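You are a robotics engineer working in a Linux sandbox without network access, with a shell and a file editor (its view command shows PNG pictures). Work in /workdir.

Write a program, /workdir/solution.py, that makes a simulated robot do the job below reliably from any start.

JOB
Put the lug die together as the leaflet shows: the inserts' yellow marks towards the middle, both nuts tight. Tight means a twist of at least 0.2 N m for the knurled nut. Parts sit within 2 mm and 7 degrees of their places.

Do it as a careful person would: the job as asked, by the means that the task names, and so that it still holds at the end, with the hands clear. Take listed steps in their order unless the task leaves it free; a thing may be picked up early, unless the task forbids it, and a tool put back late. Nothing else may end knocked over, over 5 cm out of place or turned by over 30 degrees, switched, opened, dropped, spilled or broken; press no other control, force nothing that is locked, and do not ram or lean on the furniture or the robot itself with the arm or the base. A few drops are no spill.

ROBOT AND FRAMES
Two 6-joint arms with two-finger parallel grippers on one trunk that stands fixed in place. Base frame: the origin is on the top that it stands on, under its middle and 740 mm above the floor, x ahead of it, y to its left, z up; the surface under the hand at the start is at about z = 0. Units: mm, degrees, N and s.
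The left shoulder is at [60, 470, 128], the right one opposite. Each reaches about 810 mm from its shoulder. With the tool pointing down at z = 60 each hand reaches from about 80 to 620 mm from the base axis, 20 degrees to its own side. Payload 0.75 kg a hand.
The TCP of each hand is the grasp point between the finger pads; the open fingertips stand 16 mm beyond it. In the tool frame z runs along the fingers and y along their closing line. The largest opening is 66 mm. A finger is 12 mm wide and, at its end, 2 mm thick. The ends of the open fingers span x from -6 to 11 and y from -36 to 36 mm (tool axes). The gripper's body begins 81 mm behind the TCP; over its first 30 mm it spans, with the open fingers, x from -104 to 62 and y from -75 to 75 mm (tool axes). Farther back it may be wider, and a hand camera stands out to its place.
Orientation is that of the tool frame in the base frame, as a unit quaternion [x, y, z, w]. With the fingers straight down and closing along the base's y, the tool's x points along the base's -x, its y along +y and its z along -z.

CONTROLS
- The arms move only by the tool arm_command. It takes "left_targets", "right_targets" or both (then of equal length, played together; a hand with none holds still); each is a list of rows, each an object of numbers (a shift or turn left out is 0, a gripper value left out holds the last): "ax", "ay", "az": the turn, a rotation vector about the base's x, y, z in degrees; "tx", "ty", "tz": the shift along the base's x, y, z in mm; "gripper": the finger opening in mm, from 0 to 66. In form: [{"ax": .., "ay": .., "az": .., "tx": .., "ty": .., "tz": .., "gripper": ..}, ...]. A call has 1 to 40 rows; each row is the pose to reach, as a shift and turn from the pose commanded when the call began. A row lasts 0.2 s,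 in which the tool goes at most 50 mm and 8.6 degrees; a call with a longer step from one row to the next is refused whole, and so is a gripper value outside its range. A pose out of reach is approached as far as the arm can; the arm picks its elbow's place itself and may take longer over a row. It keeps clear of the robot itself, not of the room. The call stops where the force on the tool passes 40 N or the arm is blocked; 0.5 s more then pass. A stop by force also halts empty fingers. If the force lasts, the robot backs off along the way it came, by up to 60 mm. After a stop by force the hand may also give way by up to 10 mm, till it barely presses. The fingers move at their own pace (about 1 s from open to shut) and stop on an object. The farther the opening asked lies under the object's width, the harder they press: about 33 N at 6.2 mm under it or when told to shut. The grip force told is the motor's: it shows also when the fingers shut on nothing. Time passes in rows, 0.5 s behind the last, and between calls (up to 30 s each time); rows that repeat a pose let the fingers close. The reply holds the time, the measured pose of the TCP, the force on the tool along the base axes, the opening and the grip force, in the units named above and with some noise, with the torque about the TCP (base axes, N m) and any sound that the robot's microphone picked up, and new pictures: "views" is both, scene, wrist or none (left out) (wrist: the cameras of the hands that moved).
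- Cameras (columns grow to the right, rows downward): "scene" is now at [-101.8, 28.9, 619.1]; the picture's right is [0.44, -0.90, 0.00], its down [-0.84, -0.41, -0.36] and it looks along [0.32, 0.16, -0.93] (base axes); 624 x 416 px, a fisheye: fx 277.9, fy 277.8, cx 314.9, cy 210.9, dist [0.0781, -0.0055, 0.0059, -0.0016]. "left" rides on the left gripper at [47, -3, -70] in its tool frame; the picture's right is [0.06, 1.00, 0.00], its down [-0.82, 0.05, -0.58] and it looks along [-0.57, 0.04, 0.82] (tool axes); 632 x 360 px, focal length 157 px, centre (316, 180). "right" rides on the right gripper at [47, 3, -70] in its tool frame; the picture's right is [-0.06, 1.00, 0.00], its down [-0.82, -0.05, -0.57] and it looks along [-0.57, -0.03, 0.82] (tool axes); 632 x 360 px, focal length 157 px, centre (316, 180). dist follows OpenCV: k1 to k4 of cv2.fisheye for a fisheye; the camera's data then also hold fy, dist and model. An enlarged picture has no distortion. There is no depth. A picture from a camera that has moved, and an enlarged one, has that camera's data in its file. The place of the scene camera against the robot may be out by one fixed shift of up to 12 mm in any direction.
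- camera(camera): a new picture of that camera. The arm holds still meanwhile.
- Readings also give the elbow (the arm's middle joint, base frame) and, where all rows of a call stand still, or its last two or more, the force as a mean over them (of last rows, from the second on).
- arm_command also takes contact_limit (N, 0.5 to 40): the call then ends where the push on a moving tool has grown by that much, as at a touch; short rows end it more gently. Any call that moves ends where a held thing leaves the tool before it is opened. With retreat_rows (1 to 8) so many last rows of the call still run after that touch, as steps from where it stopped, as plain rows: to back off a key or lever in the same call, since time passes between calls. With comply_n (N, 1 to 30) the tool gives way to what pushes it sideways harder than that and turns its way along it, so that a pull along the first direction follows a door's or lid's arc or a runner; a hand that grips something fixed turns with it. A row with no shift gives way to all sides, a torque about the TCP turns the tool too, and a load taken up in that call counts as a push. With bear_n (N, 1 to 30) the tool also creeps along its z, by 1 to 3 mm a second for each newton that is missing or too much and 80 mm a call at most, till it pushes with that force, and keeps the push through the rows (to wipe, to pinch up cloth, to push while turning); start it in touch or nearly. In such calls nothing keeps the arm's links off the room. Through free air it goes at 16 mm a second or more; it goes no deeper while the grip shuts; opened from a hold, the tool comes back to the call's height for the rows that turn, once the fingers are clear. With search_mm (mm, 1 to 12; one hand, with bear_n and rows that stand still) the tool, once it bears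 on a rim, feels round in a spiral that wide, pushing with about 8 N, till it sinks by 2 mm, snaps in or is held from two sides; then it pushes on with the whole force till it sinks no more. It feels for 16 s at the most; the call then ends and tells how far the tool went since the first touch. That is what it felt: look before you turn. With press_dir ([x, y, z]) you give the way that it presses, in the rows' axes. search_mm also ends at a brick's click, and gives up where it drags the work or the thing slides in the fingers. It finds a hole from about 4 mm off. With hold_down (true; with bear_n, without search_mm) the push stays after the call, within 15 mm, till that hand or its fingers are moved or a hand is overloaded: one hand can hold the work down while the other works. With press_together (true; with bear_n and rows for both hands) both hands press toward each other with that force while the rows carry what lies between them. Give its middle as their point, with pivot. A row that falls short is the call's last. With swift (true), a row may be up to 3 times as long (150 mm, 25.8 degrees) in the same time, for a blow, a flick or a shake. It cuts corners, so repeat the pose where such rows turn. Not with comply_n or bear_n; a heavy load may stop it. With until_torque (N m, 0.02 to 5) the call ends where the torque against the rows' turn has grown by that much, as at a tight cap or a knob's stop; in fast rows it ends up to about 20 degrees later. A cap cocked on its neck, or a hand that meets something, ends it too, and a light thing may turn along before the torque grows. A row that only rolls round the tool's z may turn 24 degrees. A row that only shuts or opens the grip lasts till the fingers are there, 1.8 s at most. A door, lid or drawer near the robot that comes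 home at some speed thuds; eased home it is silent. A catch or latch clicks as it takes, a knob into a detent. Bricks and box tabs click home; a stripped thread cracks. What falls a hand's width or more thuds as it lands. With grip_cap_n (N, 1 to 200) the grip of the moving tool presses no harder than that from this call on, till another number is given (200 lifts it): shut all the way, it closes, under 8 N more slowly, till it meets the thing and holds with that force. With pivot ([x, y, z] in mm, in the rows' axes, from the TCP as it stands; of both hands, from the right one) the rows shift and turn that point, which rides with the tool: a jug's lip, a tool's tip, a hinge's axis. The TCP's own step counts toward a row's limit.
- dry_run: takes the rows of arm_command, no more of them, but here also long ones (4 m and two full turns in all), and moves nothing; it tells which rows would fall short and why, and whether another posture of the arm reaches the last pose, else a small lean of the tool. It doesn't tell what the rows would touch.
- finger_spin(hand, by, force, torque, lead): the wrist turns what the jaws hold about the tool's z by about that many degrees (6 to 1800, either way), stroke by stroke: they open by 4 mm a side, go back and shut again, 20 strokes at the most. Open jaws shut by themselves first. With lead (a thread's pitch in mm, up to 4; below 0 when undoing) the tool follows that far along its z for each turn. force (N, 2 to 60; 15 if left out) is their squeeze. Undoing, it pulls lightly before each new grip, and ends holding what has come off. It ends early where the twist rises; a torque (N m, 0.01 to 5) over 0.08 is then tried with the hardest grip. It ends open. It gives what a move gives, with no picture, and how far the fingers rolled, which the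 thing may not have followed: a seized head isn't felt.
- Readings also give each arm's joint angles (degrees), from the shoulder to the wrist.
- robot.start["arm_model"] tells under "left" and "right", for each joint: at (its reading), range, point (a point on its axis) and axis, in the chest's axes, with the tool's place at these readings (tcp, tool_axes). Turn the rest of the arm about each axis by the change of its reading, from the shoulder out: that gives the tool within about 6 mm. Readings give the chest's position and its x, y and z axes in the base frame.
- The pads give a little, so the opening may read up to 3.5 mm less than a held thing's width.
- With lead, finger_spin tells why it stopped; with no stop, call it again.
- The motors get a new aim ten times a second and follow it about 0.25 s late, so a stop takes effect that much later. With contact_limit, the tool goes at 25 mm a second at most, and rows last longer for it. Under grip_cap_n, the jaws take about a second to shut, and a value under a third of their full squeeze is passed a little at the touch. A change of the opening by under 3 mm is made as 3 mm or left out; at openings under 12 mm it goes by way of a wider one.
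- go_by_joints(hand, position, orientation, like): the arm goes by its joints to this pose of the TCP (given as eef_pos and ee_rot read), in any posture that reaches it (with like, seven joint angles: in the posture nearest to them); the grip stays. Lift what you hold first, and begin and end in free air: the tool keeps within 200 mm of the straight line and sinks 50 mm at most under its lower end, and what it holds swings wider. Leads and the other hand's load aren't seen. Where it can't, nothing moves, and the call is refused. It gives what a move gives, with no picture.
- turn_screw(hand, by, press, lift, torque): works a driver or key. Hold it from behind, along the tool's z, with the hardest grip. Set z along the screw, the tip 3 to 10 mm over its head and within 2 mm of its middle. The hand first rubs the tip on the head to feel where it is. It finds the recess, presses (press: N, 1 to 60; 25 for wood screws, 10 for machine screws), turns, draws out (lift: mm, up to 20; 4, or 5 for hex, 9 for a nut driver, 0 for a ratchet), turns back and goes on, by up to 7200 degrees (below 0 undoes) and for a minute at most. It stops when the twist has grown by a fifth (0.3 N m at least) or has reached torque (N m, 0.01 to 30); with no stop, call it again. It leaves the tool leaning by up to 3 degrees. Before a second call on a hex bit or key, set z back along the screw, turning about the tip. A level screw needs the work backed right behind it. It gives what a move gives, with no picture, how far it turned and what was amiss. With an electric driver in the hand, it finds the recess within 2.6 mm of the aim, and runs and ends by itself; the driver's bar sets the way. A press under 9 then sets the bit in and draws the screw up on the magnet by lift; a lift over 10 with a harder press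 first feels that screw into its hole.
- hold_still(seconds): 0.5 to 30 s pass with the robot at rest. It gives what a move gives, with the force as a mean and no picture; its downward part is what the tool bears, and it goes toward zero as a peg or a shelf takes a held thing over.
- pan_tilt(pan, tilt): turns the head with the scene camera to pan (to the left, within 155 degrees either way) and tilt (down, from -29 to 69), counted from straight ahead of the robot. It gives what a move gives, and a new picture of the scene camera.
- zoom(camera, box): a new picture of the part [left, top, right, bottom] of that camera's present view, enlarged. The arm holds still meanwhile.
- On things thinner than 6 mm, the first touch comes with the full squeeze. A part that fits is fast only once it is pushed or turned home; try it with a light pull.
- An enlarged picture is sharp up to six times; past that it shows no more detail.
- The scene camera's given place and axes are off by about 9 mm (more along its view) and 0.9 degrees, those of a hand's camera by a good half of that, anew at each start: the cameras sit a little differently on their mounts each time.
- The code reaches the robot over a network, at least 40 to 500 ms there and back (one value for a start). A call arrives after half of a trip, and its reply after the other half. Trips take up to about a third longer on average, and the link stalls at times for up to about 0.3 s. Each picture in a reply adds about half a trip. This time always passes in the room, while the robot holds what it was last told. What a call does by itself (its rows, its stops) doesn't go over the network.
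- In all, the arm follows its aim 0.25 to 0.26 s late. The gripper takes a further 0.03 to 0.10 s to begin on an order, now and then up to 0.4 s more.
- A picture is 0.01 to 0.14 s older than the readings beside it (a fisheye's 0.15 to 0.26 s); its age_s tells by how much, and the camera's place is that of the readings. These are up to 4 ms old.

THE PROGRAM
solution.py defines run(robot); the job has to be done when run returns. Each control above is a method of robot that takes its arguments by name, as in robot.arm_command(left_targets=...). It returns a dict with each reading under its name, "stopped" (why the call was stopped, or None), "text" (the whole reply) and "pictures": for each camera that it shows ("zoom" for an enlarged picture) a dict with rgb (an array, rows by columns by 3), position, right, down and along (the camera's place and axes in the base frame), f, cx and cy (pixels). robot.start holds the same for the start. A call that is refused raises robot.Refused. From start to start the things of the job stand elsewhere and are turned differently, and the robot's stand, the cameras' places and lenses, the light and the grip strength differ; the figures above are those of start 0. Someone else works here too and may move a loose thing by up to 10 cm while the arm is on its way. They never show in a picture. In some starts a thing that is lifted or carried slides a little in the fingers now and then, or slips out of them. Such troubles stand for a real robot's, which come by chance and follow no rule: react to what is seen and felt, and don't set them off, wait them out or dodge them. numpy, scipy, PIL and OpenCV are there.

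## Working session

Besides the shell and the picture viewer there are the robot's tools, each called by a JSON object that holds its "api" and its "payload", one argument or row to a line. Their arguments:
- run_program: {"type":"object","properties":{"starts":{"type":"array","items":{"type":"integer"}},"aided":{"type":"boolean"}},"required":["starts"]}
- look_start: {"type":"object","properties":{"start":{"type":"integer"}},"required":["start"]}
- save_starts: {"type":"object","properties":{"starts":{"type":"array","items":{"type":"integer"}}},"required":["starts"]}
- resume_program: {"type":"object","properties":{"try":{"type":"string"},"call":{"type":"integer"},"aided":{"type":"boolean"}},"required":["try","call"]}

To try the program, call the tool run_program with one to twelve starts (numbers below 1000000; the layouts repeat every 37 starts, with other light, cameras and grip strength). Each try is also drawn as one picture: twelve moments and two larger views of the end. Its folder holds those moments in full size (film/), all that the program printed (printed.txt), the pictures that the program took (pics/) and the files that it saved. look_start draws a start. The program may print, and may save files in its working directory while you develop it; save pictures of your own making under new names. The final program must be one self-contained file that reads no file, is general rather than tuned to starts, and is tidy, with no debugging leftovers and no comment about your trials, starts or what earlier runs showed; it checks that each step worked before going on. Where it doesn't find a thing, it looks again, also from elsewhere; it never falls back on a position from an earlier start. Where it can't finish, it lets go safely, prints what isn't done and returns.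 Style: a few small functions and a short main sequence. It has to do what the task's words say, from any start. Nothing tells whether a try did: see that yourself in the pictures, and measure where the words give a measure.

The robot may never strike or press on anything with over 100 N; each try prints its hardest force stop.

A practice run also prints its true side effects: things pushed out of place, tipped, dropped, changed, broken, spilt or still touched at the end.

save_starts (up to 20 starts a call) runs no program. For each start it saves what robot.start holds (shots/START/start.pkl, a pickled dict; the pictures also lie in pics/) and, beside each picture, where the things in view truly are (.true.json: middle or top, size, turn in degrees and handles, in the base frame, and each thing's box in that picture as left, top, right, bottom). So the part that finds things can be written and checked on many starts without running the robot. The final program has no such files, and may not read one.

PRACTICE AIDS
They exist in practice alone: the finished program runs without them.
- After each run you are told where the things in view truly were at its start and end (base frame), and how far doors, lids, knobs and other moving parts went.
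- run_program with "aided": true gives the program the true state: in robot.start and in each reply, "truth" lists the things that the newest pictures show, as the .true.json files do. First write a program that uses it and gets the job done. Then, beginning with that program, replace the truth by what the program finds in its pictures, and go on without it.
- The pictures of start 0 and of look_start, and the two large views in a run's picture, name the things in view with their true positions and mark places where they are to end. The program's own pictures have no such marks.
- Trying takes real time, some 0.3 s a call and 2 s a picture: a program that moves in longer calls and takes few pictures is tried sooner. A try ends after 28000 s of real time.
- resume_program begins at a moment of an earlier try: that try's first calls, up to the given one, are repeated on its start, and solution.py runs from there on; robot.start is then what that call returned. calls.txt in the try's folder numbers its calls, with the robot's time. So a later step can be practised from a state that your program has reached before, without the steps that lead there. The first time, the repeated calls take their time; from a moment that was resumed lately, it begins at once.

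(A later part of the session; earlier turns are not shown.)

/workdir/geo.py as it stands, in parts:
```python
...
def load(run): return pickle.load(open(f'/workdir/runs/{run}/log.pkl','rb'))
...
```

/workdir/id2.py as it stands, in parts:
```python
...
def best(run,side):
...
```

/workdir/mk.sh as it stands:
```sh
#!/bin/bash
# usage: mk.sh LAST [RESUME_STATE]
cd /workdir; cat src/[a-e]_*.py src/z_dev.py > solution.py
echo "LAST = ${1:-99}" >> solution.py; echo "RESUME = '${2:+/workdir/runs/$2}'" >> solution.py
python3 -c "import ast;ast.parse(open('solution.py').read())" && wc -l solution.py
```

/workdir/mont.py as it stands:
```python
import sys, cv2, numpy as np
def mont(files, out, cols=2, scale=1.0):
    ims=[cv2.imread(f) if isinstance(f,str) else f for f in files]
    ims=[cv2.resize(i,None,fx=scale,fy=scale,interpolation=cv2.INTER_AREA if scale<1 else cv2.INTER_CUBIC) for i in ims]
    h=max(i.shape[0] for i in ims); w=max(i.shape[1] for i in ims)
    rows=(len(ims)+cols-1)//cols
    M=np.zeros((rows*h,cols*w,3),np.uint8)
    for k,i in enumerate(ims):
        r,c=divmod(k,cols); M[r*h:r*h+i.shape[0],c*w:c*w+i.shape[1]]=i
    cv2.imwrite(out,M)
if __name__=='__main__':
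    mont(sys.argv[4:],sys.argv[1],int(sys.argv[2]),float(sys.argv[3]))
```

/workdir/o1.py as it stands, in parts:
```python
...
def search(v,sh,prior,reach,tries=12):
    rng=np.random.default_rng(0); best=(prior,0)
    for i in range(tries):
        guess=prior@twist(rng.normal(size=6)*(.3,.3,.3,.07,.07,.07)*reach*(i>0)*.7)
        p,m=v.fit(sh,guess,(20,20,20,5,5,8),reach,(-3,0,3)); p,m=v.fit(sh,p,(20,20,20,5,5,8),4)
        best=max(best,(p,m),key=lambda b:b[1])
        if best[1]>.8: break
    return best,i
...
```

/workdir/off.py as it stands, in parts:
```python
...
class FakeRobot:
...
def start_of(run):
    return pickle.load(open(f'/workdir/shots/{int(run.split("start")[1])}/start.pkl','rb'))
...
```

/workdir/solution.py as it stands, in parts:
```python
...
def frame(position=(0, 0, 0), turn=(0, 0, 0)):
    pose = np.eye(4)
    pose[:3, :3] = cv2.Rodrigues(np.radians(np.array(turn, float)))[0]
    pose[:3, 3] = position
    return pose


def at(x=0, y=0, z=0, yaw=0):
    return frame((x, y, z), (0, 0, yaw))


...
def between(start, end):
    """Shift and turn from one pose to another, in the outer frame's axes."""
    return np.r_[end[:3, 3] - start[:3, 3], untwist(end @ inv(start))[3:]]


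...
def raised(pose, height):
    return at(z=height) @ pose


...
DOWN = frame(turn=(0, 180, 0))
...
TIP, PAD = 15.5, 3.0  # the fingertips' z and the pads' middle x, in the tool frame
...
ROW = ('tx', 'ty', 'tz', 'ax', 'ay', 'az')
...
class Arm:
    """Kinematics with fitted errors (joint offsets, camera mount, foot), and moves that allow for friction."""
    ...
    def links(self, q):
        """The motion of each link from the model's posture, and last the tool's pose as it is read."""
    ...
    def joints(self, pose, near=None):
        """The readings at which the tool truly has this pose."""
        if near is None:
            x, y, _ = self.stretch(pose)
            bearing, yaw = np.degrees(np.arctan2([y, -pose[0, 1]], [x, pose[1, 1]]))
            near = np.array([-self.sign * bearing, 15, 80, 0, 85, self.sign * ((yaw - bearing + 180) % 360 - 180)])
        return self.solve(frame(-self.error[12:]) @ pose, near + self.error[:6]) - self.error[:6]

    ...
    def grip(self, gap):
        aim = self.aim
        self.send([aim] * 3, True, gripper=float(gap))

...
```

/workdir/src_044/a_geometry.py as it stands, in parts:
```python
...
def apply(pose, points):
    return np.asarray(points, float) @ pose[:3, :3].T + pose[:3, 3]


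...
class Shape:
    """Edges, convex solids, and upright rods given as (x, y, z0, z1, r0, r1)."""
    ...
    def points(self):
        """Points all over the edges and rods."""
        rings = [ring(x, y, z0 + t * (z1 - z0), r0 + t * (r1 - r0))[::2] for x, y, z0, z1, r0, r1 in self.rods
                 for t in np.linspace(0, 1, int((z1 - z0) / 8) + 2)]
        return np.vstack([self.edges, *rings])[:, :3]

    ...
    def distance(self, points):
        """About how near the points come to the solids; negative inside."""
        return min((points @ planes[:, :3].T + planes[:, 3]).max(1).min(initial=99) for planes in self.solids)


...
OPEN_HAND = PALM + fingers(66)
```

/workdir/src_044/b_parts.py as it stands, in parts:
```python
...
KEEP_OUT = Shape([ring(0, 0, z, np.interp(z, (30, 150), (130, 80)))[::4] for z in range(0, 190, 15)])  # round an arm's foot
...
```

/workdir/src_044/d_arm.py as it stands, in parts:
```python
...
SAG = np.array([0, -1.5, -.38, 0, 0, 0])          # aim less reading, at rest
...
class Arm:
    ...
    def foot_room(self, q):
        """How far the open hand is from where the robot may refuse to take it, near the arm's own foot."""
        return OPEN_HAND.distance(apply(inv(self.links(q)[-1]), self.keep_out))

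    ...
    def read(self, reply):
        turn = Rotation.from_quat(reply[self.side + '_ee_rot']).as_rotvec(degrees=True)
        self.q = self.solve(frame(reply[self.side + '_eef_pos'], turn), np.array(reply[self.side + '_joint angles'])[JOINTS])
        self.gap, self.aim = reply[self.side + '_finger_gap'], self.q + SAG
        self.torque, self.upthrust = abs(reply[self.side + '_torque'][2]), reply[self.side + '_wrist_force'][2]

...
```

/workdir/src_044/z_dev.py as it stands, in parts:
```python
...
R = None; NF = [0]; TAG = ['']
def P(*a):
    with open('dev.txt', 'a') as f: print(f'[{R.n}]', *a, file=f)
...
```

View /workdir/runs/044_start27/film.png

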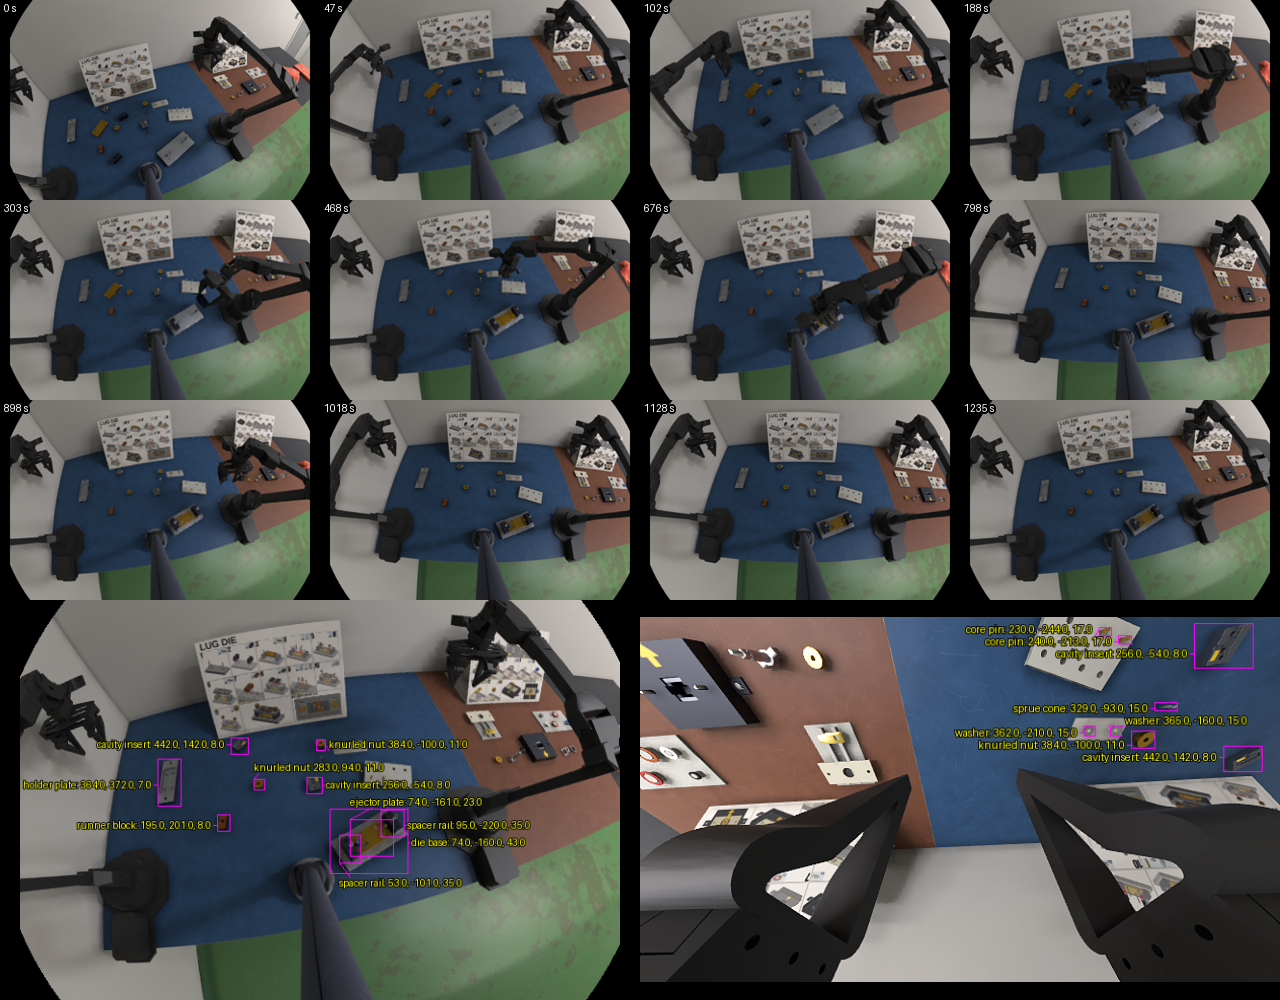

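```bash
cd /workdir; cat dr.py dr2.py dr3.py; ls runs | grep -E '^03[456]'; for r in runs/035*; do echo $r; ls $r; head -c 2500 $r/dev.txt; done
```

```text
from tr import *
D=pickle.load(open('runs/035_start0/dry.pkl','rb'))
S=pickle.load(open('shots/0/start.pkl','rb'))
class Rb: start=S
arm=Arm(Rb,'left')
import collections
print(collections.Counter(re.sub(r'[-\d.]+','#',t)[:110] for g,h,t in D).most_common(6))
bad=[];good=[]
for g,hs,t in D:
    m=re.search(r'\(row (\d+): (.*?); short by (\S+) mm and (\S+)',t)
    if not m: good.append(g)
    else:
        k=int(m[1])-1; bad.append((raised(g,hs[k]),float(m[3]),k,m[2]))
print(len(good),len(bad))
foot=ARM_FOOT.moved(at(60,470)).points()
def feats(T):
    q=arm.joints(T); return (PALM+fingers(66)).distance(apply(inv(T),foot)), norm(arm.stretch(T)), q
for T,s,k,w in sorted(bad,key=lambda b:-feats(b[0])[0])[:40]:
    f=feats(T); print('bad %.0f st %.0f'%f[:2],f[2].round(),'short',s,'row',k,'z %.0f'%T[2,3],w[-20:])
for T in sorted(good,key=lambda b:feats(b)[0])[:15]:
    f=feats(T); print('good %.0f st %.0f'%f[:2],f[2].round())
from tr import *
from scipy.optimize import differential_evolution
D=pickle.load(open('runs/035_start0/dry.pkl','rb'))
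S=pickle.load(open('shots/0/start.pkl','rb'))
class Rb: start=S
arm=Arm(Rb,'left')
bad=[];good=[]
for g,hs,t in D:
    m=re.search(r'\(row (\d+): (.*?); short by (\S+) mm and (\S+)',t)
    if not m: good+= [g,raised(g,40),raised(g,80)]
    elif 'body' in m[2]:
        k=int(m[1])-1
        if k>0: bad.append(raised(g,hs[k])); good.append(raised(g,hs[k-1]))
print(len(good),len(bad))
import collections
print(collections.Counter(re.search(r'\(row (\d+): (.*?); short',t)[2] for g,h,t in D if 'short' in t))
# hand surface points
def boxpts(x0,x1,y0,y1,z0,z1):
    return np.array(list(product(np.linspace(x0,x1,4),np.linspace(y0,y1,6),np.linspace(z0,z1,3))))
parts={'jaw':boxpts(-20,20,-60,60,-85,-48),'rail':boxpts(-28,28,-75,75,-112,-80),'cam':boxpts(28,62,-14,14,-100,-66),'block':boxpts(-104,-28,-32,32,-150,-103),'wrist':boxpts(-36,36,-36,36,-240,-110),'fing':boxpts(-6,11,-40,40,-48,16)}
def pts(Ts): return {k:np.array([apply(T,p)-(60,470,0) for T in Ts]) for k,p in parts.items()}
G,B=pts(good),pts(bad)
def dist(P,p):
    hx,hy,top,r,top2=p[:5]; out=[]
    for i,k in enumerate(parts):
        a=P[k]; d=np.maximum(np.stack([np.abs(a[...,0])-hx,np.abs(a[...,1])-hy,a[...,2]-top],-1),-30)
        d1=norm(np.maximum(d,0),axis=-1)+np.minimum(d.max(-1),0)
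        d=np.stack([np.hypot(a[...,0],a[...,1])-r,a[...,2]-top2],-1); d2=norm(np.maximum(d,0),axis=-1)+np.minimum(d.max(-1),0)
        out.append(np.minimum(d1,d2).min(1)-p[5+i])
    return np.array(out)
def loss(p): return np.maximum(0,2-dist(G,p).min(0)).sum()+np.maximum(0,2+dist(B,p).min(0)).sum()
r=differential_evolution(loss,[(30,120),(30,120),(0,220),(20,110),(50,260)]+[(-20,40)]*6,maxiter=60,popsize=8,seed=0,polish=False)
print(r.x.round(),r.fun,(dist(G,r.x).min(0)<0).sum(),(dist(B,r.x).min(0)>0).sum(),collections.Counter(dist(B,r.x).argmin(0)))
from tr import *
D=pickle.load(open('runs/035_start0/dry.pkl','rb'))
bad=[];good=[]
for g,hs,t in D:
    m=re.search(r'\(row (\d+): (.*?); short by (\S+) mm and (\S+)',t)
    if not m: good+= [g]
    elif 'body' in m[2]: bad.append(g)
body=PALM+fingers(66)
zs=np.arange(0,190,15); rs=np.arange(70,150,5)
def table(T):
    out=np.zeros((len(zs),len(rs)))
    for i,z in enumerate(zs):
        P=np.concatenate([apply(inv(T),ring(60,470,z,r)[:,:3][np.linspace(0,16+2*r-1,60).astype(int)]) for r in rs])
        d=np.min([(P@p[:,:3].T+p[:,3]).max(1) for p in body.solids],0)
        out[i]=d.reshape(len(rs),-1).min(1)
    return out
G=np.array([table(T) for T in good]); B=np.array([table(T) for T in bad])
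res=[]
for r0,z1,z2,r1 in product(range(110,146,5),(15,30,45,60,75,90),(75,90,105,120,150,180),(70,80,90,100)):
    if z2<=z1: continue
    k=np.round((np.interp(zs,[z1,z2],[r0,r1])-70)/5).astype(int)
    g=G[:,np.arange(len(zs)),k].min(1); b=B[:,np.arange(len(zs)),k].min(1)
    res.append(((g<.3).sum()+8*(b>.3).sum(),(g<.3).sum(),(b>.3).sum(),b.max().round(),r0,z1,z2,r1))
print(len(good),len(bad))
for r in sorted(res)[:12]: print(*r)
034_start0
035_start0
036_start53
runs/035_start0
calls.txt
dry.pkl
film
film.png
log.pkl
pics
printed.txt
solution.pyhead: cannot open 'runs/035_start0/dev.txt' for reading: No such file or directory
```

{"api": "save_starts", "payload": {
  "starts": [27,64,34]
}}

```text
shots/27: start.pkl, pics/000_scene.true.json, pics/000_right.true.json, pics/000_left.true.json
shots/64: start.pkl, pics/000_scene.true.json, pics/000_right.true.json, pics/000_left.true.json
shots/34: start.pkl, pics/000_scene.true.json, pics/000_right.true.json, pics/000_left.true.json
```

```bash
cd /workdir; for s in 27 64; do python3 - <<E
import json
for c in ('scene','right'):
    for t in json.load(open('shots/$s/pics/000_%s.true.json'%c)):
        if 'spring' in str(t.get('name','')) or 'base' in str(t.get('name','')): print($s,c,t)
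E
done; sed -n '/^def experiment/,$p' runs/035_start0/solution.py; python3 - <<'E'
import pickle,collections,re
D=pickle.load(open('/workdir/runs/035_start0/dry.pkl','rb'))
print(len(D)); 
for k,c in collections.Counter(re.sub(r'[-\d.]+','#',t)[:330] for g,h,t in D).most_common(8): print(c,k)
E
cat x9.py
```

```text
def experiment(R):
    arm = Arm(R, 'left'); start = arm.tool(); rng = np.random.default_rng(1); out = []
    while len(out) < 400:
        r, b, yaw, lean = rng.uniform(115, 240), rng.uniform(-110, -10), rng.uniform(-180, 180), rng.choice([0, 0, 15, -15, 30, -30])
        goal = at(60, 470, 0, b) @ at(r, 0, 15, yaw) @ frame(turn=(0, lean, 0)) @ DOWN
        hs = [140, 110, 90, 70, 55, 40, 30, 20, 10, 0]
        if min(arm.slack(raised(goal, h)) for h in (0, 140)) < 0 or abs(arm.joints(goal)[5]) > 150: continue
        rows = [dict(zip(ROW, between(start, raised(goal, h)).tolist())) for h in hs]
        try: out.append((goal, hs, R.dry_run(left_targets=rows)['text']))
        except Exception as e: P(e)
    pickle.dump(out, open('dry.pkl', 'wb'))
400
280 every row is in reach
44 left hand would fall short: row #, #, #, #, #, #, # (row #: the arm would meet the robot's body; short by # mm and # degrees; no clear posture reaches the last pose from here)
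17 left hand would fall short: row #, #, #, #, # (row #: the arm would meet the robot's body; short by # mm and # degrees; no clear posture reaches the last pose from here; it does with the tool turned by [#, #, #] degrees about the base axes)
14 left hand would fall short: row #, #, #, # (row #: the arm would meet the robot's body; short by # mm and # degrees; no clear posture reaches the last pose from here; it does with the tool turned by [#, #, #] degrees about the base axes)
10 left hand would fall short: row # (row #: the arm would meet the robot's body; short by # mm and # degrees; no clear posture reaches the last pose from here; it does with the tool turned by [#, #, #] degrees about the base axes)
8 left hand would fall short: row #, # (row #: the arm would meet the robot's body; short by # mm and # degrees; no clear posture reaches the last pose from here; it does with the tool turned by [#, #, #] degrees about the base axes)
8 left hand would fall short: row #, #, #, #, #, # (row #: the arm would meet the robot's body; short by # mm and # degrees; no clear posture reaches the last pose from here)
5 left hand would fall short: row #, #, # (row #: the arm would meet the robot's body; short by # mm and # degrees; no clear posture reaches the last pose from here; it does with the tool turned by [#, #, #] degrees about the base axes)
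_fa = from_above
def from_above(tiles):
    v = _fa(tiles)
    if len(tiles) == 1: cv2.imwrite(f'scout{R.n:04d}.png', v.rgb[..., ::-1]); pickle.dump((v.f, v.centre, v.pose), open(f'scout{R.n:04d}.pkl', 'wb'))
    return v
wrap(Arm, 'move', lambda o, n, arm, goal, *a, **k: norm(arm.miss(goal)) > 8 and P('  move miss', arm.miss(goal), R.last[arm.side + '_wrist_force']))
def experiment(R):
    cell = Cell(R); cell.attempt(cell.survey)
    for arm in cell.arms: cell.attempt(cell.calibrate, arm)
    cell.attempt(cell.draw_die_near)
    save(cell, leaflet_steps(), 0)
    for name in ():
        was = cell.named(name)
        for t in was: cell.things.remove(t)
        try: P('SCOUT', name, [t.pose[:3, 3] for t in was], [t.pose[:3, 3] for t in cell.scout(name)])
        except Trouble as e: P('SCOUT', name, [t.pose[:3, 3] for t in was], e)
    cell.park()Traceback (most recent call last):
  File "<stdin>", line 4, in <module>
AttributeError: 'str' object has no attribute 'get'
Traceback (most recent call last):
  File "<stdin>", line 4, in <module>
AttributeError: 'str' object has no attribute 'get'
```

```bash
cd /workdir; python3 - <<E
import json
for s in (27,64):
  d=json.load(open('shots/%d/pics/000_scene.true.json'%s))
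  print(type(d), list(d)[:4] if isinstance(d,dict) else '')
  L=[v for v in d.values() if isinstance(v,list)][0] if isinstance(d,dict) else d
  for t in L:
    if 'spring' in str(t) or 'die base' in str(t): print(s,t)
E
cat > x10.py <<'E'

def experiment(R):
    arm = Arm(R, 'right'); arm.grip(22); start = arm.links(arm.aim)[-1]; out = []
    for b, lean, z, yaw in product((20, 45, 56, 70, 90), (0, 15, 30, 45, 60), (15, 30), (0, 180)):
        rs = np.arange(175, 84, -2.5)
        goals = [at(60, -470, 0, b) @ at(r, 0, z) @ frame(turn=(0, lean, 0)) @ at(yaw=yaw) @ DOWN @ at(-PAD, 0, -TIP) for r in rs]
        if yaw and z == 30: continue
        rows = [dict(zip(ROW, between(start, g).tolist()), gripper=22) for g in [raised(goals[0], 100)] + goals]
        try: t = R.dry_run(right_targets=rows)['text']
        except Exception as e: t = repr(e)
        out.append((b, lean, z, yaw, t))
        import re
        m = re.search(r'\(row (\d+): (.*?); short by (\S+) mm and (\S+)', t)
        P(b, lean, z, yaw, (rs[int(m[1]) - 2], m[2], m[3]) if m else t[:100])
    pickle.dump(out, open('dry.pkl', 'wb'))
E
./mk.sh 0; cat x10.py >> solution.py
```

```text
<class 'dict'> ['time_s', 'things']
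27 {'name': 'die base', 'centre': [73.0, -160.0, 43.0], 'size': [180.0, 85.0, 86.0], 'yaw': -71.0, 'tilt': 0, 'foot_top_z': [0.0, 86.0], 'box': [305, 272, 385, 347]}
27 {'name': 'return spring', 'centre': [209.0, -64.0, 12.0], 'size': [12.0, 12.0, 23.0], 'yaw': -121.0, 'tilt': 0, 'foot_top_z': [0.0, 23.0]}
27 {'name': 'return spring', 'centre': [124.0, -374.0, 12.0], 'size': [12.0, 12.0, 23.0], 'yaw': 83.0, 'tilt': 0, 'foot_top_z': [0.0, 23.0]}
<class 'dict'> ['time_s', 'things']
64 {'name': 'die base', 'centre': [74.0, -160.0, 43.0], 'size': [180.0, 85.0, 86.0], 'yaw': -71.0, 'tilt': 0, 'foot_top_z': [0.0, 86.0], 'box': [361, 256, 449, 310]}
64 {'name': 'return spring', 'centre': [209.0, -64.0, 12.0], 'size': [12.0, 12.0, 23.0], 'yaw': -121.0, 'tilt': 0, 'foot_top_z': [0.0, 23.0]}
64 {'name': 'return spring', 'centre': [125.0, -374.0, 12.0], 'size': [12.0, 12.0, 23.0], 'yaw': 83.0, 'tilt': 0, 'foot_top_z': [0.0, 23.0], 'box': [484, 269, 493, 276]}
1653 solution.py
```

{"api": "run_program", "payload": {
  "starts": [27]
}}

```text
start 27: the program ran to its end; ended at 6 s after 76 calls; force stops 0; side effects: none; picture: runs/046_start27/film.png
truly, at the start (base frame, mm): die base middle [73.0, -160.0, 43.0], turned -71.0 degrees; spacer rail middle [122.0, 131.0, 17.0], turned 31.0 degrees; spacer rail middle [345.0, 46.0, 17.0], turned -167.0 degrees; ejector plate middle [322.0, 192.0, 5.0], turned -46.0 degrees; ejector pin middle [279.0, -223.0, 32.0], turned -107.0 degrees; ejector pin middle [269.0, -254.0, 32.0], turned -107.0 degrees; return spring middle [209.0, -64.0, 12.0], turned -121.0 degrees; return spring middle [124.0, -374.0, 12.0], turned 83.0 degrees; holder plate middle [364.0, 372.0, 7.0], turned 177.0 degrees; runner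 block middle [195.0, 201.0, 8.0], turned 79.0 degrees; cavity insert middle [256.0, -54.0, 8.0], turned -84.0 degrees; cavity insert middle [442.0, 142.0, 8.0], turned -137.0 degrees; sprue cone middle [329.0, -93.0, 15.0], turned 63.0 degrees; washer middle [365.0, -160.0, 15.0], turned -94.0 degrees; washer middle [362.0, -210.0, 15.0], turned -94.0 degrees; knurled nut middle [283.0, 94.0, 11.0], turned -148.0 degrees
truly, at the end (base frame, mm): die base middle [73.0, -160.0, 43.0], turned -71.0 degrees; spacer rail middle [122.0, 131.0, 17.0], turned 31.0 degrees; spacer rail middle [345.0, 46.0, 17.0], turned -167.0 degrees; ejector plate middle [322.0, 192.0, 5.0], turned -46.0 degrees; ejector pin middle [279.0, -223.0, 32.0], turned -107.0 degrees; ejector pin middle [269.0, -254.0, 32.0], turned -107.0 degrees; return spring middle [209.0, -64.0, 12.0], turned -121.0 degrees; return spring middle [124.0, -374.0, 12.0], turned 83.0 degrees; holder plate middle [364.0, 372.0, 7.0], turned 177.0 degrees; runner block middle [195.0, 201.0, 8.0], turned 79.0 degrees; cavity insert middle [256.0, -54.0, 8.0], turned -84.0 degrees; cavity insert middle [442.0, 142.0, 8.0], turned -137.0 degrees; sprue cone middle [329.0, -93.0, 15.0], turned 63.0 degrees; washer middle [365.0, -160.0, 15.0], turned -94.0 degrees; washer middle [362.0, -210.0, 15.0], turned -94.0 degrees; knurled nut middle [283.0, 94.0, 11.0], turned -148.0 degrees
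```

```bash
cd /workdir; cat runs/046_start27/dev.txt | sed 's/the arm would meet the robot.s body/BODY/' | cut -d' ' -f2- | paste - - - | cut -c1-200
```

```text
  grip 22 -> 22.4	20 0 15 0 (np.float64(132.5), "BODY", '3.0')	20 0 15 180 (np.float64(85.0), 'joint 6 at its end (1 is at the shoulder)', '4.0')
20 0 30 0 (np.float64(127.5), "BODY", '4.0')	20 15 15 0 (np.float64(115.0), "BODY", '3.0')	20 15 15 180 (np.float64(85.0), 'joint 6 at its end (1 is at the shoulder)', '5.0')
20 15 30 0 (np.float64(115.0), "BODY", '3.0')	20 30 15 0 (np.float64(105.0), "BODY", '5.0')	20 30 15 180 (np.float64(85.0), 'joint 6 at its end (1 is at the shoulder)', '6.0')
20 30 30 0 (np.float64(110.0), "BODY", '6.0')	20 45 15 0 (np.float64(100.0), "BODY", '3.0')	20 45 15 180 (np.float64(85.0), 'joint 6 at its end (1 is at the shoulder)', '6.0')
20 45 30 0 (np.float64(110.0), "BODY", '4.0')	20 60 15 0 (np.float64(90.0), "BODY", '4.0')	20 60 15 180 (np.float64(85.0), 'joint 6 at its end (1 is at the shoulder)', '6.0')
20 60 30 0 (np.float64(110.0), "BODY", '4.0')	45 0 15 0 (np.float64(132.5), "BODY", '4.0')	45 0 15 180 (np.float64(85.0), 'joint 6 at its end (1 is at the shoulder)', '3.0')
45 0 30 0 (np.float64(127.5), "BODY", '3.0')	45 15 15 0 (np.float64(112.5), "BODY", '6.0')	45 15 15 180 (np.float64(85.0), 'joint 6 at its end (1 is at the shoulder)', '5.0')
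45 15 30 0 (np.float64(115.0), "BODY", '3.0')	45 30 15 0 (np.float64(107.5), "BODY", '3.0')	45 30 15 180 (np.float64(85.0), 'joint 6 at its end (1 is at the shoulder)', '6.0')
45 30 30 0 (np.float64(112.5), "BODY", '3.0')	45 45 15 0 (np.float64(100.0), "BODY", '4.0')	45 45 15 180 (np.float64(85.0), 'joint 6 at its end (1 is at the shoulder)', '6.0')
45 45 30 0 (np.float64(110.0), "BODY", '5.0')	45 60 15 0 (np.float64(90.0), "BODY", '4.0')	45 60 15 180 (np.float64(85.0), 'joint 6 at its end (1 is at the shoulder)', '7.0')
45 60 30 0 (np.float64(110.0), "BODY", '4.0')	56 0 15 0 (np.float64(130.0), "BODY", '4.0')	56 0 15 180 (np.float64(85.0), 'joint 6 at its end (1 is at the shoulder)', '4.0')
56 0 30 0 (np.float64(125.0), "BODY", '4.0')	56 15 15 0 (np.float64(112.5), "BODY", '4.0')	56 15 15 180 (np.float64(85.0), 'joint 6 at its end (1 is at the shoulder)', '5.0')
56 15 30 0 (np.float64(112.5), "BODY", '4.0')	56 30 15 0 (np.float64(105.0), "BODY", '3.0')	56 30 15 180 (np.float64(85.0), 'joint 6 at its end (1 is at the shoulder)', '7.0')
56 30 30 0 (np.float64(110.0), "BODY", '4.0')	56 45 15 0 (np.float64(97.5), "BODY", '5.0')	56 45 15 180 (np.float64(85.0), 'joint 6 at its end (1 is at the shoulder)', '7.0')
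56 45 30 0 (np.float64(107.5), "BODY", '5.0')	56 60 15 0 (np.float64(87.5), "BODY", '4.0')	56 60 15 180 (np.float64(85.0), 'joint 6 at its end (1 is at the shoulder)', '7.0')
56 60 30 0 (np.float64(107.5), "BODY", '4.0')	70 0 15 0 (np.float64(125.0), "BODY", '5.0')	70 0 15 180 (np.float64(85.0), 'joint 6 at its end (1 is at the shoulder)', '4.0')
70 0 30 0 (np.float64(120.0), "BODY", '6.0')	70 15 15 0 (np.float64(107.5), "BODY", '4.0')	70 15 15 180 (np.float64(85.0), 'joint 6 at its end (1 is at the shoulder)', '6.0')
70 15 30 0 (np.float64(107.5), "BODY", '3.0')	70 30 15 0 (np.float64(100.0), "BODY", '5.0')	70 30 15 180 (np.float64(85.0), 'joint 6 at its end (1 is at the shoulder)', '8.0')
70 30 30 0 (np.float64(105.0), "BODY", '4.0')	70 45 15 0 (np.float64(92.5), "BODY", '4.0')	70 45 15 180 (np.float64(85.0), 'joint 6 at its end (1 is at the shoulder)', '8.0')
70 45 30 0 (np.float64(102.5), "BODY", '5.0')	70 60 15 0 (np.float64(85.0), "BODY", '4.0')	70 60 15 180 (np.float64(85.0), 'joint 6 at its end (1 is at the shoulder)', '9.0')
70 60 30 0 (np.float64(102.5), "BODY", '5.0')	90 0 15 0 (np.float64(130.0), "BODY", '3.0')	90 0 15 180 (np.float64(85.0), 'joint 6 at its end (1 is at the shoulder)', '5.0')
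90 0 30 0 (np.float64(127.5), "BODY", '4.0')	90 15 15 0 (np.float64(110.0), "BODY", '5.0')	90 15 15 180 (np.float64(85.0), 'joint 6 at its end (1 is at the shoulder)', '7.0')
90 15 30 0 (np.float64(110.0), "BODY", '5.0')	90 30 15 0 (np.float64(102.5), "BODY", '5.0')	90 30 15 180 (np.float64(85.0), 'joint 6 at its end (1 is at the shoulder)', '9.0')
90 30 30 0 (np.float64(107.5), "BODY", '5.0')	90 45 15 0 (np.float64(95.0), "BODY", '6.0')	90 45 15 180 (np.float64(85.0), 'joint 6 at its end (1 is at the shoulder)', '10.0')
90 45 30 0 (np.float64(107.5), "BODY", '4.0')	90 60 15 0 (np.float64(87.5), "BODY", '4.0')	90 60 15 180 (np.float64(85.0), 'joint 6 at its end (1 is at the shoulder)', '11.0')
90 60 30 0 (np.float64(105.0), "BODY", '5.0')		
```

```bash
cd /workdir; for r in runs/0[234]*_start*; do [ -f $r/dev.txt ] || continue; n=$(grep -c PICK $r/dev.txt); awk -v r=$r -v n=$n '/PICK/{p=$3" "$4" "$5; c++; pn=$1} /left the tool|slipped out/{ if ($0 ~ /TROUBLE/) print r, "picks", n, "at", c, pn, $1, p, substr($0, index($0,"Trouble")+8, 70)}' $r/dev.txt; done; echo; for r in runs/0[34]*_start*; do [ -f $r/dev.txt ] && grep -c PICK $r/dev.txt; done | awk '$1>=20{n++} END{print n, "runs with >=20 picks"}'; grep -H Trying runs/044*/printed.txt | cut -c1-150; cat ny.py | head -30
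```

```text
runs/024_start19 picks 11 at 2 [137] [155] left rail [313.09 the left arm was stopped: stopped in row 5 (left hand): the held thing
runs/024_start8 picks 12 at 3 [179] [196] left ejector plate the left arm was stopped: stopped in row 4 (left hand): the held thing
runs/024_start8 picks 12 at 4 [215] [233] left ejector plate the left arm was stopped: stopped in row 6 (left hand): the held thing
runs/024_start8 picks 12 at 12 [507] [542] right holder plate the right arm was stopped: stopped in row 5 (right hand): the held thi
runs/028_start2 picks 22 at 11 [497] [512] right holder plate the right arm was stopped: stopped in row 4 (right hand): the held thi
runs/028_start8 picks 22 at 4 [232] [246] left ejector plate the left arm was stopped: stopped in row 6 (left hand): the held thing
runs/031_start43 picks 22 at 3 [294] [310] left ejector plate the left arm was stopped: stopped in row 6 (left hand): the held thing
runs/031_start47 picks 10 at 10 [499] [563] right holder plate the right arm was stopped: stopped in row 6 (right hand): the held thi
runs/033_start50 picks 15 at 2 [124] [139] left rail [247.41 the left arm was stopped: stopped in row 6 (left hand): the held thing
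runs/037_start53 picks 21 at 20 [961] [1004] right washer [ the washer has slipped out 
runs/037_start55 picks 22 at 20 [928] [943] right nut [ the right arm was stopped: stopped in row 6 (right hand): the held thi
runs/037_start79 picks 21 at 10 [528] [543] right holder plate the right arm was stopped: stopped in row 6 (right hand): the held thi
runs/037_start87 picks 20 at 10 [547] [659] left holder plate the left arm was stopped: stopped in row 6 (left hand): the held thing
runs/040_start20 picks 0 at   [125]  the left arm was stopped: stopped in row 5 (left hand): the held thing
runs/040_start20 picks 0 at   [163]  the left arm was stopped: stopped in row 5 (left hand): the held thing
runs/040_start20 picks 0 at   [200]  the left arm was stopped: stopped in row 6 (left hand): the held thing
runs/040_start20 picks 0 at   [237]  the left arm was stopped: stopped in row 5 (left hand): the held thing
runs/040_start20 picks 0 at   [275]  the left arm was stopped: stopped in row 5 (left hand): the held thing
runs/040_start57 picks 0 at   [122]  the left arm was stopped: stopped in row 5 (left hand): the held thing
runs/040_start57 picks 0 at   [162]  the left arm was stopped: stopped in row 5 (left hand): the held thing
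runs/040_start57 picks 0 at   [199]  the left arm was stopped: stopped in row 5 (left hand): the held thing
runs/040_start57 picks 0 at   [237]  the left arm was stopped: stopped in row 5 (left hand): the held thing
runs/040_start57 picks 0 at   [274]  the left arm was stopped: stopped in row 5 (left hand): the held thing
runs/041_start57 picks 0 at   [124]  the left arm was stopped: stopped in row 21 (left hand): the held thin

40 runs with >=20 picks
runs/044_start27/printed.txt:Trying again: no spring is in sight
runs/044_start27/printed.txt:Trying again: no spring is in sight
runs/044_start27/printed.txt:Trying again: no spring is in sight
runs/044_start27/printed.txt:Trying again: no spring is in sight
runs/044_start31/printed.txt:Trying again: the right arm was stopped: stopped in row 6 (right hand): the held thing left the tool; the commanded pose 
runs/044_start33/printed.txt:Trying again: the right arm was stopped: stopped in row 10 (right hand): the held thing left the tool; the commanded pose
runs/044_start34/printed.txt:Trying again: the left arm was stopped: stopped in row 7 (left hand): the held thing left the tool; the commanded pose is
runs/044_start34/printed.txt:Trying again: the right arm was stopped: stopped in row 5 (right hand): the held thing left the tool; the commanded pose 
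runs/044_start34/printed.txt:Trying again: the rail is not where it was
runs/044_start34/printed.txt:Trying again: the rail is not where it was
runs/044_start34/printed.txt:Trying again: the rail is not where it was
from tr import *
run,a,b=sys.argv[1],int(sys.argv[2]),int(sys.argv[3]); names=sys.argv[4:]
last=None; B=None
ev={}
for l in open(f'runs/{run}/dev.txt'):
    m=re.match(r'\[(\d+)\] +(sink \S+|rub \S+|hold|grip \S+|PUT.*?\]|PICK \w+ \w+|TROUBLE.*)',l)
    if m: ev.setdefault(int(m[1]),[]).append(m[2][:40])
for n,nm,k,o in pickle.load(open(f'runs/{run}/log.pkl','rb')):
    th=things(o.get('truth',[]))
    for t in th:
        if t['name']=='die base': B=at(*t['centre'][:2],0,t['yaw'])
    if not a<=n<=b: continue
    P=[]
    for t in th:
        if any(x in t['name'] for x in names):
            p=apply(inv(B),t['centre'])
            if abs(p[0])<95 and abs(p[1])<45 and p[2]<100: P.append((t['name'].split()[-1][:3] if 'pin' in t['name'] else t['name'][:3],*p.round().astype(int).tolist(),int(t['tilt'])))
    P.sort()
    if n in ev and (P!=last or not ev[n][0].startswith(('rub','sink'))): print(n,*ev[n],' '.join('%s(%d,%d,%d t%d)'%p for p in P) if P!=last else ''); last=P
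```

```bash
cd /workdir; cat > x10.py <<'E'

def experiment(R):
    import re
    arm = Arm(R, 'right'); arm.grip(22); start = arm.links(arm.aim)[-1]; out = []; rng = np.random.default_rng(2)
    while len(out) < 360:
        b, lean, z, yaw = rng.uniform(10, 110), rng.choice([0, 0, 15, -15, 30, -30, 45, -45]), rng.choice([4, 10, 16, 22, 30, 45, 60, 90]), rng.uniform(-180, 180)
        rs = np.arange(235, 84, -4.)
        goals = [at(60, -470, 0, b) @ at(r, 0, z) @ at(yaw=yaw) @ frame(turn=(0, lean, 0)) @ DOWN @ at(-PAD, 0, -TIP) for r in rs]
        try: q = arm.joints(goals[0]); q2 = arm.joints(goals[25])
        except Trouble: continue
        if abs(q[5]) > 150 or abs(q2[5]) > 160 or q[4] < 15 or q[4] > 120: continue
        for gap in (22, 66) if len(out) < 60 else (22,):
            rows = [dict(zip(ROW, between(start, g).tolist()), gripper=gap) for g in [raised(goals[0], 100)] + goals]
            try: t = R.dry_run(right_targets=rows)['text']
            except Exception as e: t = repr(e)
            m = re.search(r'\(row (\d+): (.*?); short by (\S+) mm and (\S+)', t)
            out.append((b, lean, z, yaw, gap, goals, m and (int(m[1]) - 2, m[2], float(m[3]))))
    pickle.dump(out, open('dry.pkl', 'wb'))
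E
./mk.sh 0; cat x10.py >> solution.py
```

```text
1653 solution.py
```

{"api": "run_program", "payload": {
  "starts": [27],
  "aided": true
}}

```text
start 27: the program ran to its end; ended at 22 s after 361 calls; force stops 0; side effects: none; picture: runs/047_start27/film.png
truly, at the start (base frame, mm): die base middle [73.0, -160.0, 43.0], turned -71.0 degrees; spacer rail middle [122.0, 131.0, 17.0], turned 31.0 degrees; spacer rail middle [345.0, 46.0, 17.0], turned -167.0 degrees; ejector plate middle [322.0, 192.0, 5.0], turned -46.0 degrees; ejector pin middle [279.0, -223.0, 32.0], turned -107.0 degrees; ejector pin middle [269.0, -254.0, 32.0], turned -107.0 degrees; return spring middle [209.0, -64.0, 12.0], turned -121.0 degrees; return spring middle [124.0, -374.0, 12.0], turned 83.0 degrees; holder plate middle [364.0, 372.0, 7.0], turned 177.0 degrees; runner block middle [195.0, 201.0, 8.0], turned 79.0 degrees; cavity insert middle [256.0, -54.0, 8.0], turned -84.0 degrees; cavity insert middle [442.0, 142.0, 8.0], turned -137.0 degrees; sprue cone middle [329.0, -93.0, 15.0], turned 63.0 degrees; washer middle [365.0, -160.0, 15.0], turned -94.0 degrees; washer middle [362.0, -210.0, 15.0], turned -94.0 degrees; knurled nut middle [283.0, 94.0, 11.0], turned -148.0 degrees
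truly, at the end (base frame, mm): die base middle [73.0, -160.0, 43.0], turned -71.0 degrees; spacer rail middle [122.0, 131.0, 17.0], turned 31.0 degrees; spacer rail middle [345.0, 46.0, 17.0], turned -167.0 degrees; ejector plate middle [322.0, 192.0, 5.0], turned -46.0 degrees; ejector pin middle [279.0, -223.0, 32.0], turned -107.0 degrees; ejector pin middle [269.0, -254.0, 32.0], turned -107.0 degrees; return spring middle [209.0, -64.0, 12.0], turned -121.0 degrees; return spring middle [124.0, -374.0, 12.0], turned 83.0 degrees; holder plate middle [364.0, 372.0, 7.0], turned 177.0 degrees; runner block middle [195.0, 201.0, 8.0], turned 79.0 degrees; cavity insert middle [256.0, -54.0, 8.0], turned -84.0 degrees; cavity insert middle [442.0, 142.0, 8.0], turned -137.0 degrees; sprue cone middle [329.0, -93.0, 15.0], turned 63.0 degrees; washer middle [365.0, -160.0, 15.0], turned -94.0 degrees; washer middle [362.0, -210.0, 15.0], turned -94.0 degrees; knurled nut middle [283.0, 94.0, 11.0], turned -148.0 degrees
```

```bash
cd /workdir; cat > a3.py <<'E'
from off import *
import collections
D=pickle.load(open('runs/047_start27/dry.pkl','rb'))
print(collections.Counter(d[6] and d[6][1] for d in D))
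print([(a[6] and a[6][0],b[6] and b[6][0]) for a,b in zip(D[:60:2],D[1:60:2])])
K=apply(at(60,-470),KEEP_OUT.points())
rows=[]
for b,lean,z,yaw,gap,goals,m in D:
    if gap==22 and m and 'body' in m[1] and m[0]>0:
        T=goals[m[0]]; ds=[Shape(solids=[s]).distance(apply(inv(T),K)) for s in OPEN_HAND.solids]
        rows.append((round(min(ds),1),int(np.argmin(ds)),235-4*m[0],lean,z,round(yaw),round(b)))
rows.sort()
print(len(rows)); print(np.percentile([r[0] for r in rows],[0,5,25,50,75,95,100]))
for r in rows[::6]+rows[-8:]: print(*r)
E
python3 a3.py
```

```text
Counter({"the arm would meet the robot's body": 306, 'joint 6 at its end (1 is at the shoulder)': 54})
[(20, 20), (23, 23), (13, 13), (20, 20), (16, 16), (30, 30), (21, 21), (30, 30), (19, 19), (28, 28), (30, 30), (-1, -1), (29, 29), (23, 23), (14, 14), (20, 20), (29, 29), (27, 27), (12, 12), (18, 18), (18, 18), (31, 31), (23, 23), (30, 30), (29, 29), (0, 0), (23, 23), (16, 16), (27, 27), (-1, -1)]
275
[-32.9  -17.6  -13.8  -11.1   -6.5   -0.04   5.1 ]
-32.9 4 211 -45 22 -17 25
-21.8 3 135 30 90 142 12
-17.7 0 115 30 90 -98 61
-17.2 4 203 -45 60 -24 106
-16.8 0 135 30 30 -97 87
-16.5 0 147 0 10 -93 106
-16.4 0 127 0 10 20 67
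-15.8 0 143 0 22 88 17
-15.5 1 131 15 60 -93 66
-14.9 0 147 0 22 -108 103
-14.2 0 163 -15 16 54 52
-13.9 1 163 -30 45 59 64
-13.7 3 159 15 45 -142 41
-13.0 1 163 -30 45 -62 110
-12.4 6 123 30 60 -78 76
-12.3 0 167 -15 10 49 64
-12.2 5 147 0 16 67 62
-11.9 0 163 -15 10 37 27
-11.6 0 151 0 10 -55 49
-11.5 0 119 0 90 -119 99
-11.5 0 131 0 45 66 72
-11.5 0 147 0 30 -60 44
-11.4 6 127 45 22 -71 31
-11.1 6 159 15 10 -96 31
-10.6 1 195 45 10 -117 98
-10.4 6 119 15 16 -32 83
-9.9 5 115 30 30 52 58
-9.8 5 163 0 4 120 21
-9.1 5 119 15 4 27 76
-8.7 1 191 45 90 -141 40
-8.3 0 123 0 90 41 102
-8.2 3 155 0 22 141 38
-7.7 5 111 45 30 46 57
-7.5 5 135 -30 30 119 35
-6.7 5 119 45 45 49 92
-6.2 6 119 30 90 -65 103
-5.8 1 199 -30 4 32 99
-5.3 0 207 45 4 -118 12
-4.7 5 127 15 45 41 38
-4.4 0 179 45 30 -107 27
-3.3 1 203 -30 10 51 104
-2.7 5 103 45 16 0 109
-1.4 5 119 30 45 25 98
-0.7 6 115 30 60 -27 58
0.9 1 187 15 4 -105 106
2.8 1 195 -30 10 -70 26
1.3 6 115 30 90 -36 35
2.4 1 195 -30 16 69 42
2.5 6 115 45 90 -34 28
2.8 1 195 -30 10 -70 26
3.5 1 195 30 22 110 26
3.9 5 115 30 90 12 103
4.3 6 179 -15 10 -88 108
5.1 1 187 15 10 101 23
```

```bash
cd /workdir; cat > a4.py <<'E'
from off import *
D=pickle.load(open('runs/047_start27/dry.pkl','rb'))
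Ts=[]
for b,lean,z,yaw,gap,goals,m in D:
    if gap==22 and m and 'body' in m[1] and m[0]>0:
        T=goals[m[0]].copy(); T[:3,3]=(T[:3,3]+goals[m[0]-1][:3,3])/2-(60,-470,0); Ts.append(T)
import re
for b,lean,z,yaw,t in pickle.load(open('runs/046_start27/dry.pkl','rb')):
    m = re.search(r'\(row (\d+): (.*?); short by (\S+) mm and (\S+)', t)
    if m and 'body' in m[2]: Ts.append(at(yaw=b)@at(175-2.5*(int(m[1])-2)+1.25,0,z)@frame(turn=(0,lean,0))@DOWN@at(-PAD,0,-TIP))
Ts=np.array(Ts); print(len(Ts))
def dist(p,detail=False):
    S=p[4:].reshape(-1,4); S=np.r_[S,S*(1,-1,1,1)]
    P=np.einsum('nij,sj->nsi',Ts[:,:3,:3],S[:,:3])+Ts[:,None,:3,3]
    d=np.hypot(np.hypot(P[...,0]-p[2],P[...,1]-p[3]),P[...,2]-np.clip(P[...,2],p[0],p[1]))-S[:,3]
    return d if detail else d.min(1)
rng=np.random.default_rng(0); best=None
for k in range(30):
    n=rng.integers(4,7)
    S=np.array([(0,10,0,105),(0,25,-35,110),(0,50,-90,125),(50,0,-80,120),(-80,0,-125,130),(0,0,-160,130)],float)[:6]+rng.normal(size=(6,4))*(10,10,10,5)
    p=np.r_[rng.uniform(30,80),rng.uniform(80,130),0,0,S.ravel()]
    r=least_squares(dist,p,loss='soft_l1',f_scale=2,max_nfev=80)
    if best is None or r.cost<best.cost: best=r; print(k,r.cost,np.abs(r.fun).mean(),flush=True)
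p=best.x; print(p[:4],p[4:].reshape(-1,4),np.bincount(dist(p,True).argmin(1)%6),np.percentile(best.fun,[0,2,10,50,90,98,100]))
pickle.dump(Ts,open('foot_T.pkl','wb'))
E
python3 a4.py
```

```text
325
0 2285.1893688250148 4.85950721926465
1 2166.243415087786 4.655725152706112
7 2071.1568722130705 4.47247204331445
26 2061.518230659846 4.457627182305614
28 2059.4980688176333 4.4121543981364955
[52.12 49.25 -1.26 -5.57] [[   8.57   19.85   11.16  113.8 ]
 [ -16.2    25.91  -40.16  129.81]
 [   5.85   87.67 -110.31  120.21]
 [  13.19   26.68  -63.9   137.18]
 [ -67.71   16.23 -112.68  133.48]
 [  12.02   -2.56 -142.57  132.85]] [109  47  63  94   9   3] [-16.01 -13.58  -8.38   0.15   6.43  15.04  25.28]
```

```bash
cd /workdir; cat > a5.py <<'E'
from off import *
import re
S=start_of('start27'); arm=Arm(FakeRobot(S),'right'); out={30:[],45:[]}
for f in glob.glob('runs/03*/dev.txt'):
    for m in re.finditer(r'learn \[(.*?)\]',open(f).read()):
        arm.error=np.array(m[1].split(),float)
        for lean in out:
            g=at(60,-470,0,56.3)@at(115.4,0,14.5+5.5*np.sin(np.radians(lean)))@frame(turn=(0,lean,0))@DOWN@at(-PAD,0,-TIP)
            q=arm.joints(g); p=apply(arm.links(q+SAG)[-1],(PAD,0,TIP))-(60,-470,0); out[lean].append((np.hypot(*p[:2]),p[2],arm.foot_room(q),*q))
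for lean,o in out.items():
    o=np.array(o); k=np.tan(np.radians(lean)); lim=np.minimum({30:106,45:99}[lean]+(o[:,1]-15)*k,112+np.maximum(0,o[:,1]-30)/3)
    print(lean,len(o)); print(np.percentile(o,[2,10,50,90,98],axis=0)); print('margin',np.percentile(o[:,0]-lim,[2,10,25,50,90]))
E
python3 a5.py
```

```text
30 107
[[109.67  14.66  -5.84  53.13  -6.78 143.26  -4.46  66.04  -5.1 ]
 [113.77  16.16  -5.32  54.57  -6.14 143.77  -3.13  67.77  -3.27]
 [120.25  21.75  -3.09  56.51  -5.2  145.29   0.1   70.72   0.13]
 [126.77  26.06  -1.34  58.54  -4.03 146.41   3.49  72.7    2.85]
 [128.69  28.    -0.47  59.38  -3.48 147.     4.87  73.58   3.76]]
margin [-2.33  2.97  7.22 10.02 17.57]
45 107
[[111.63  12.63  -5.51  53.64   6.66 135.79  -4.55  74.92  -4.96]
 [114.45  15.45  -4.11  54.83   7.19 136.35  -3.21  76.84  -2.98]
 [120.33  23.5   -2.35  56.46   7.95 137.99   0.2   79.81  -0.12]
 [126.72  28.98  -0.24  58.09   8.93 139.14   3.55  82.2    2.74]
 [128.3   31.52   0.75  58.91   9.43 139.79   5.12  83.22   3.62]]
margin [-0.84  5.63  9.96 13.56 23.99]
```

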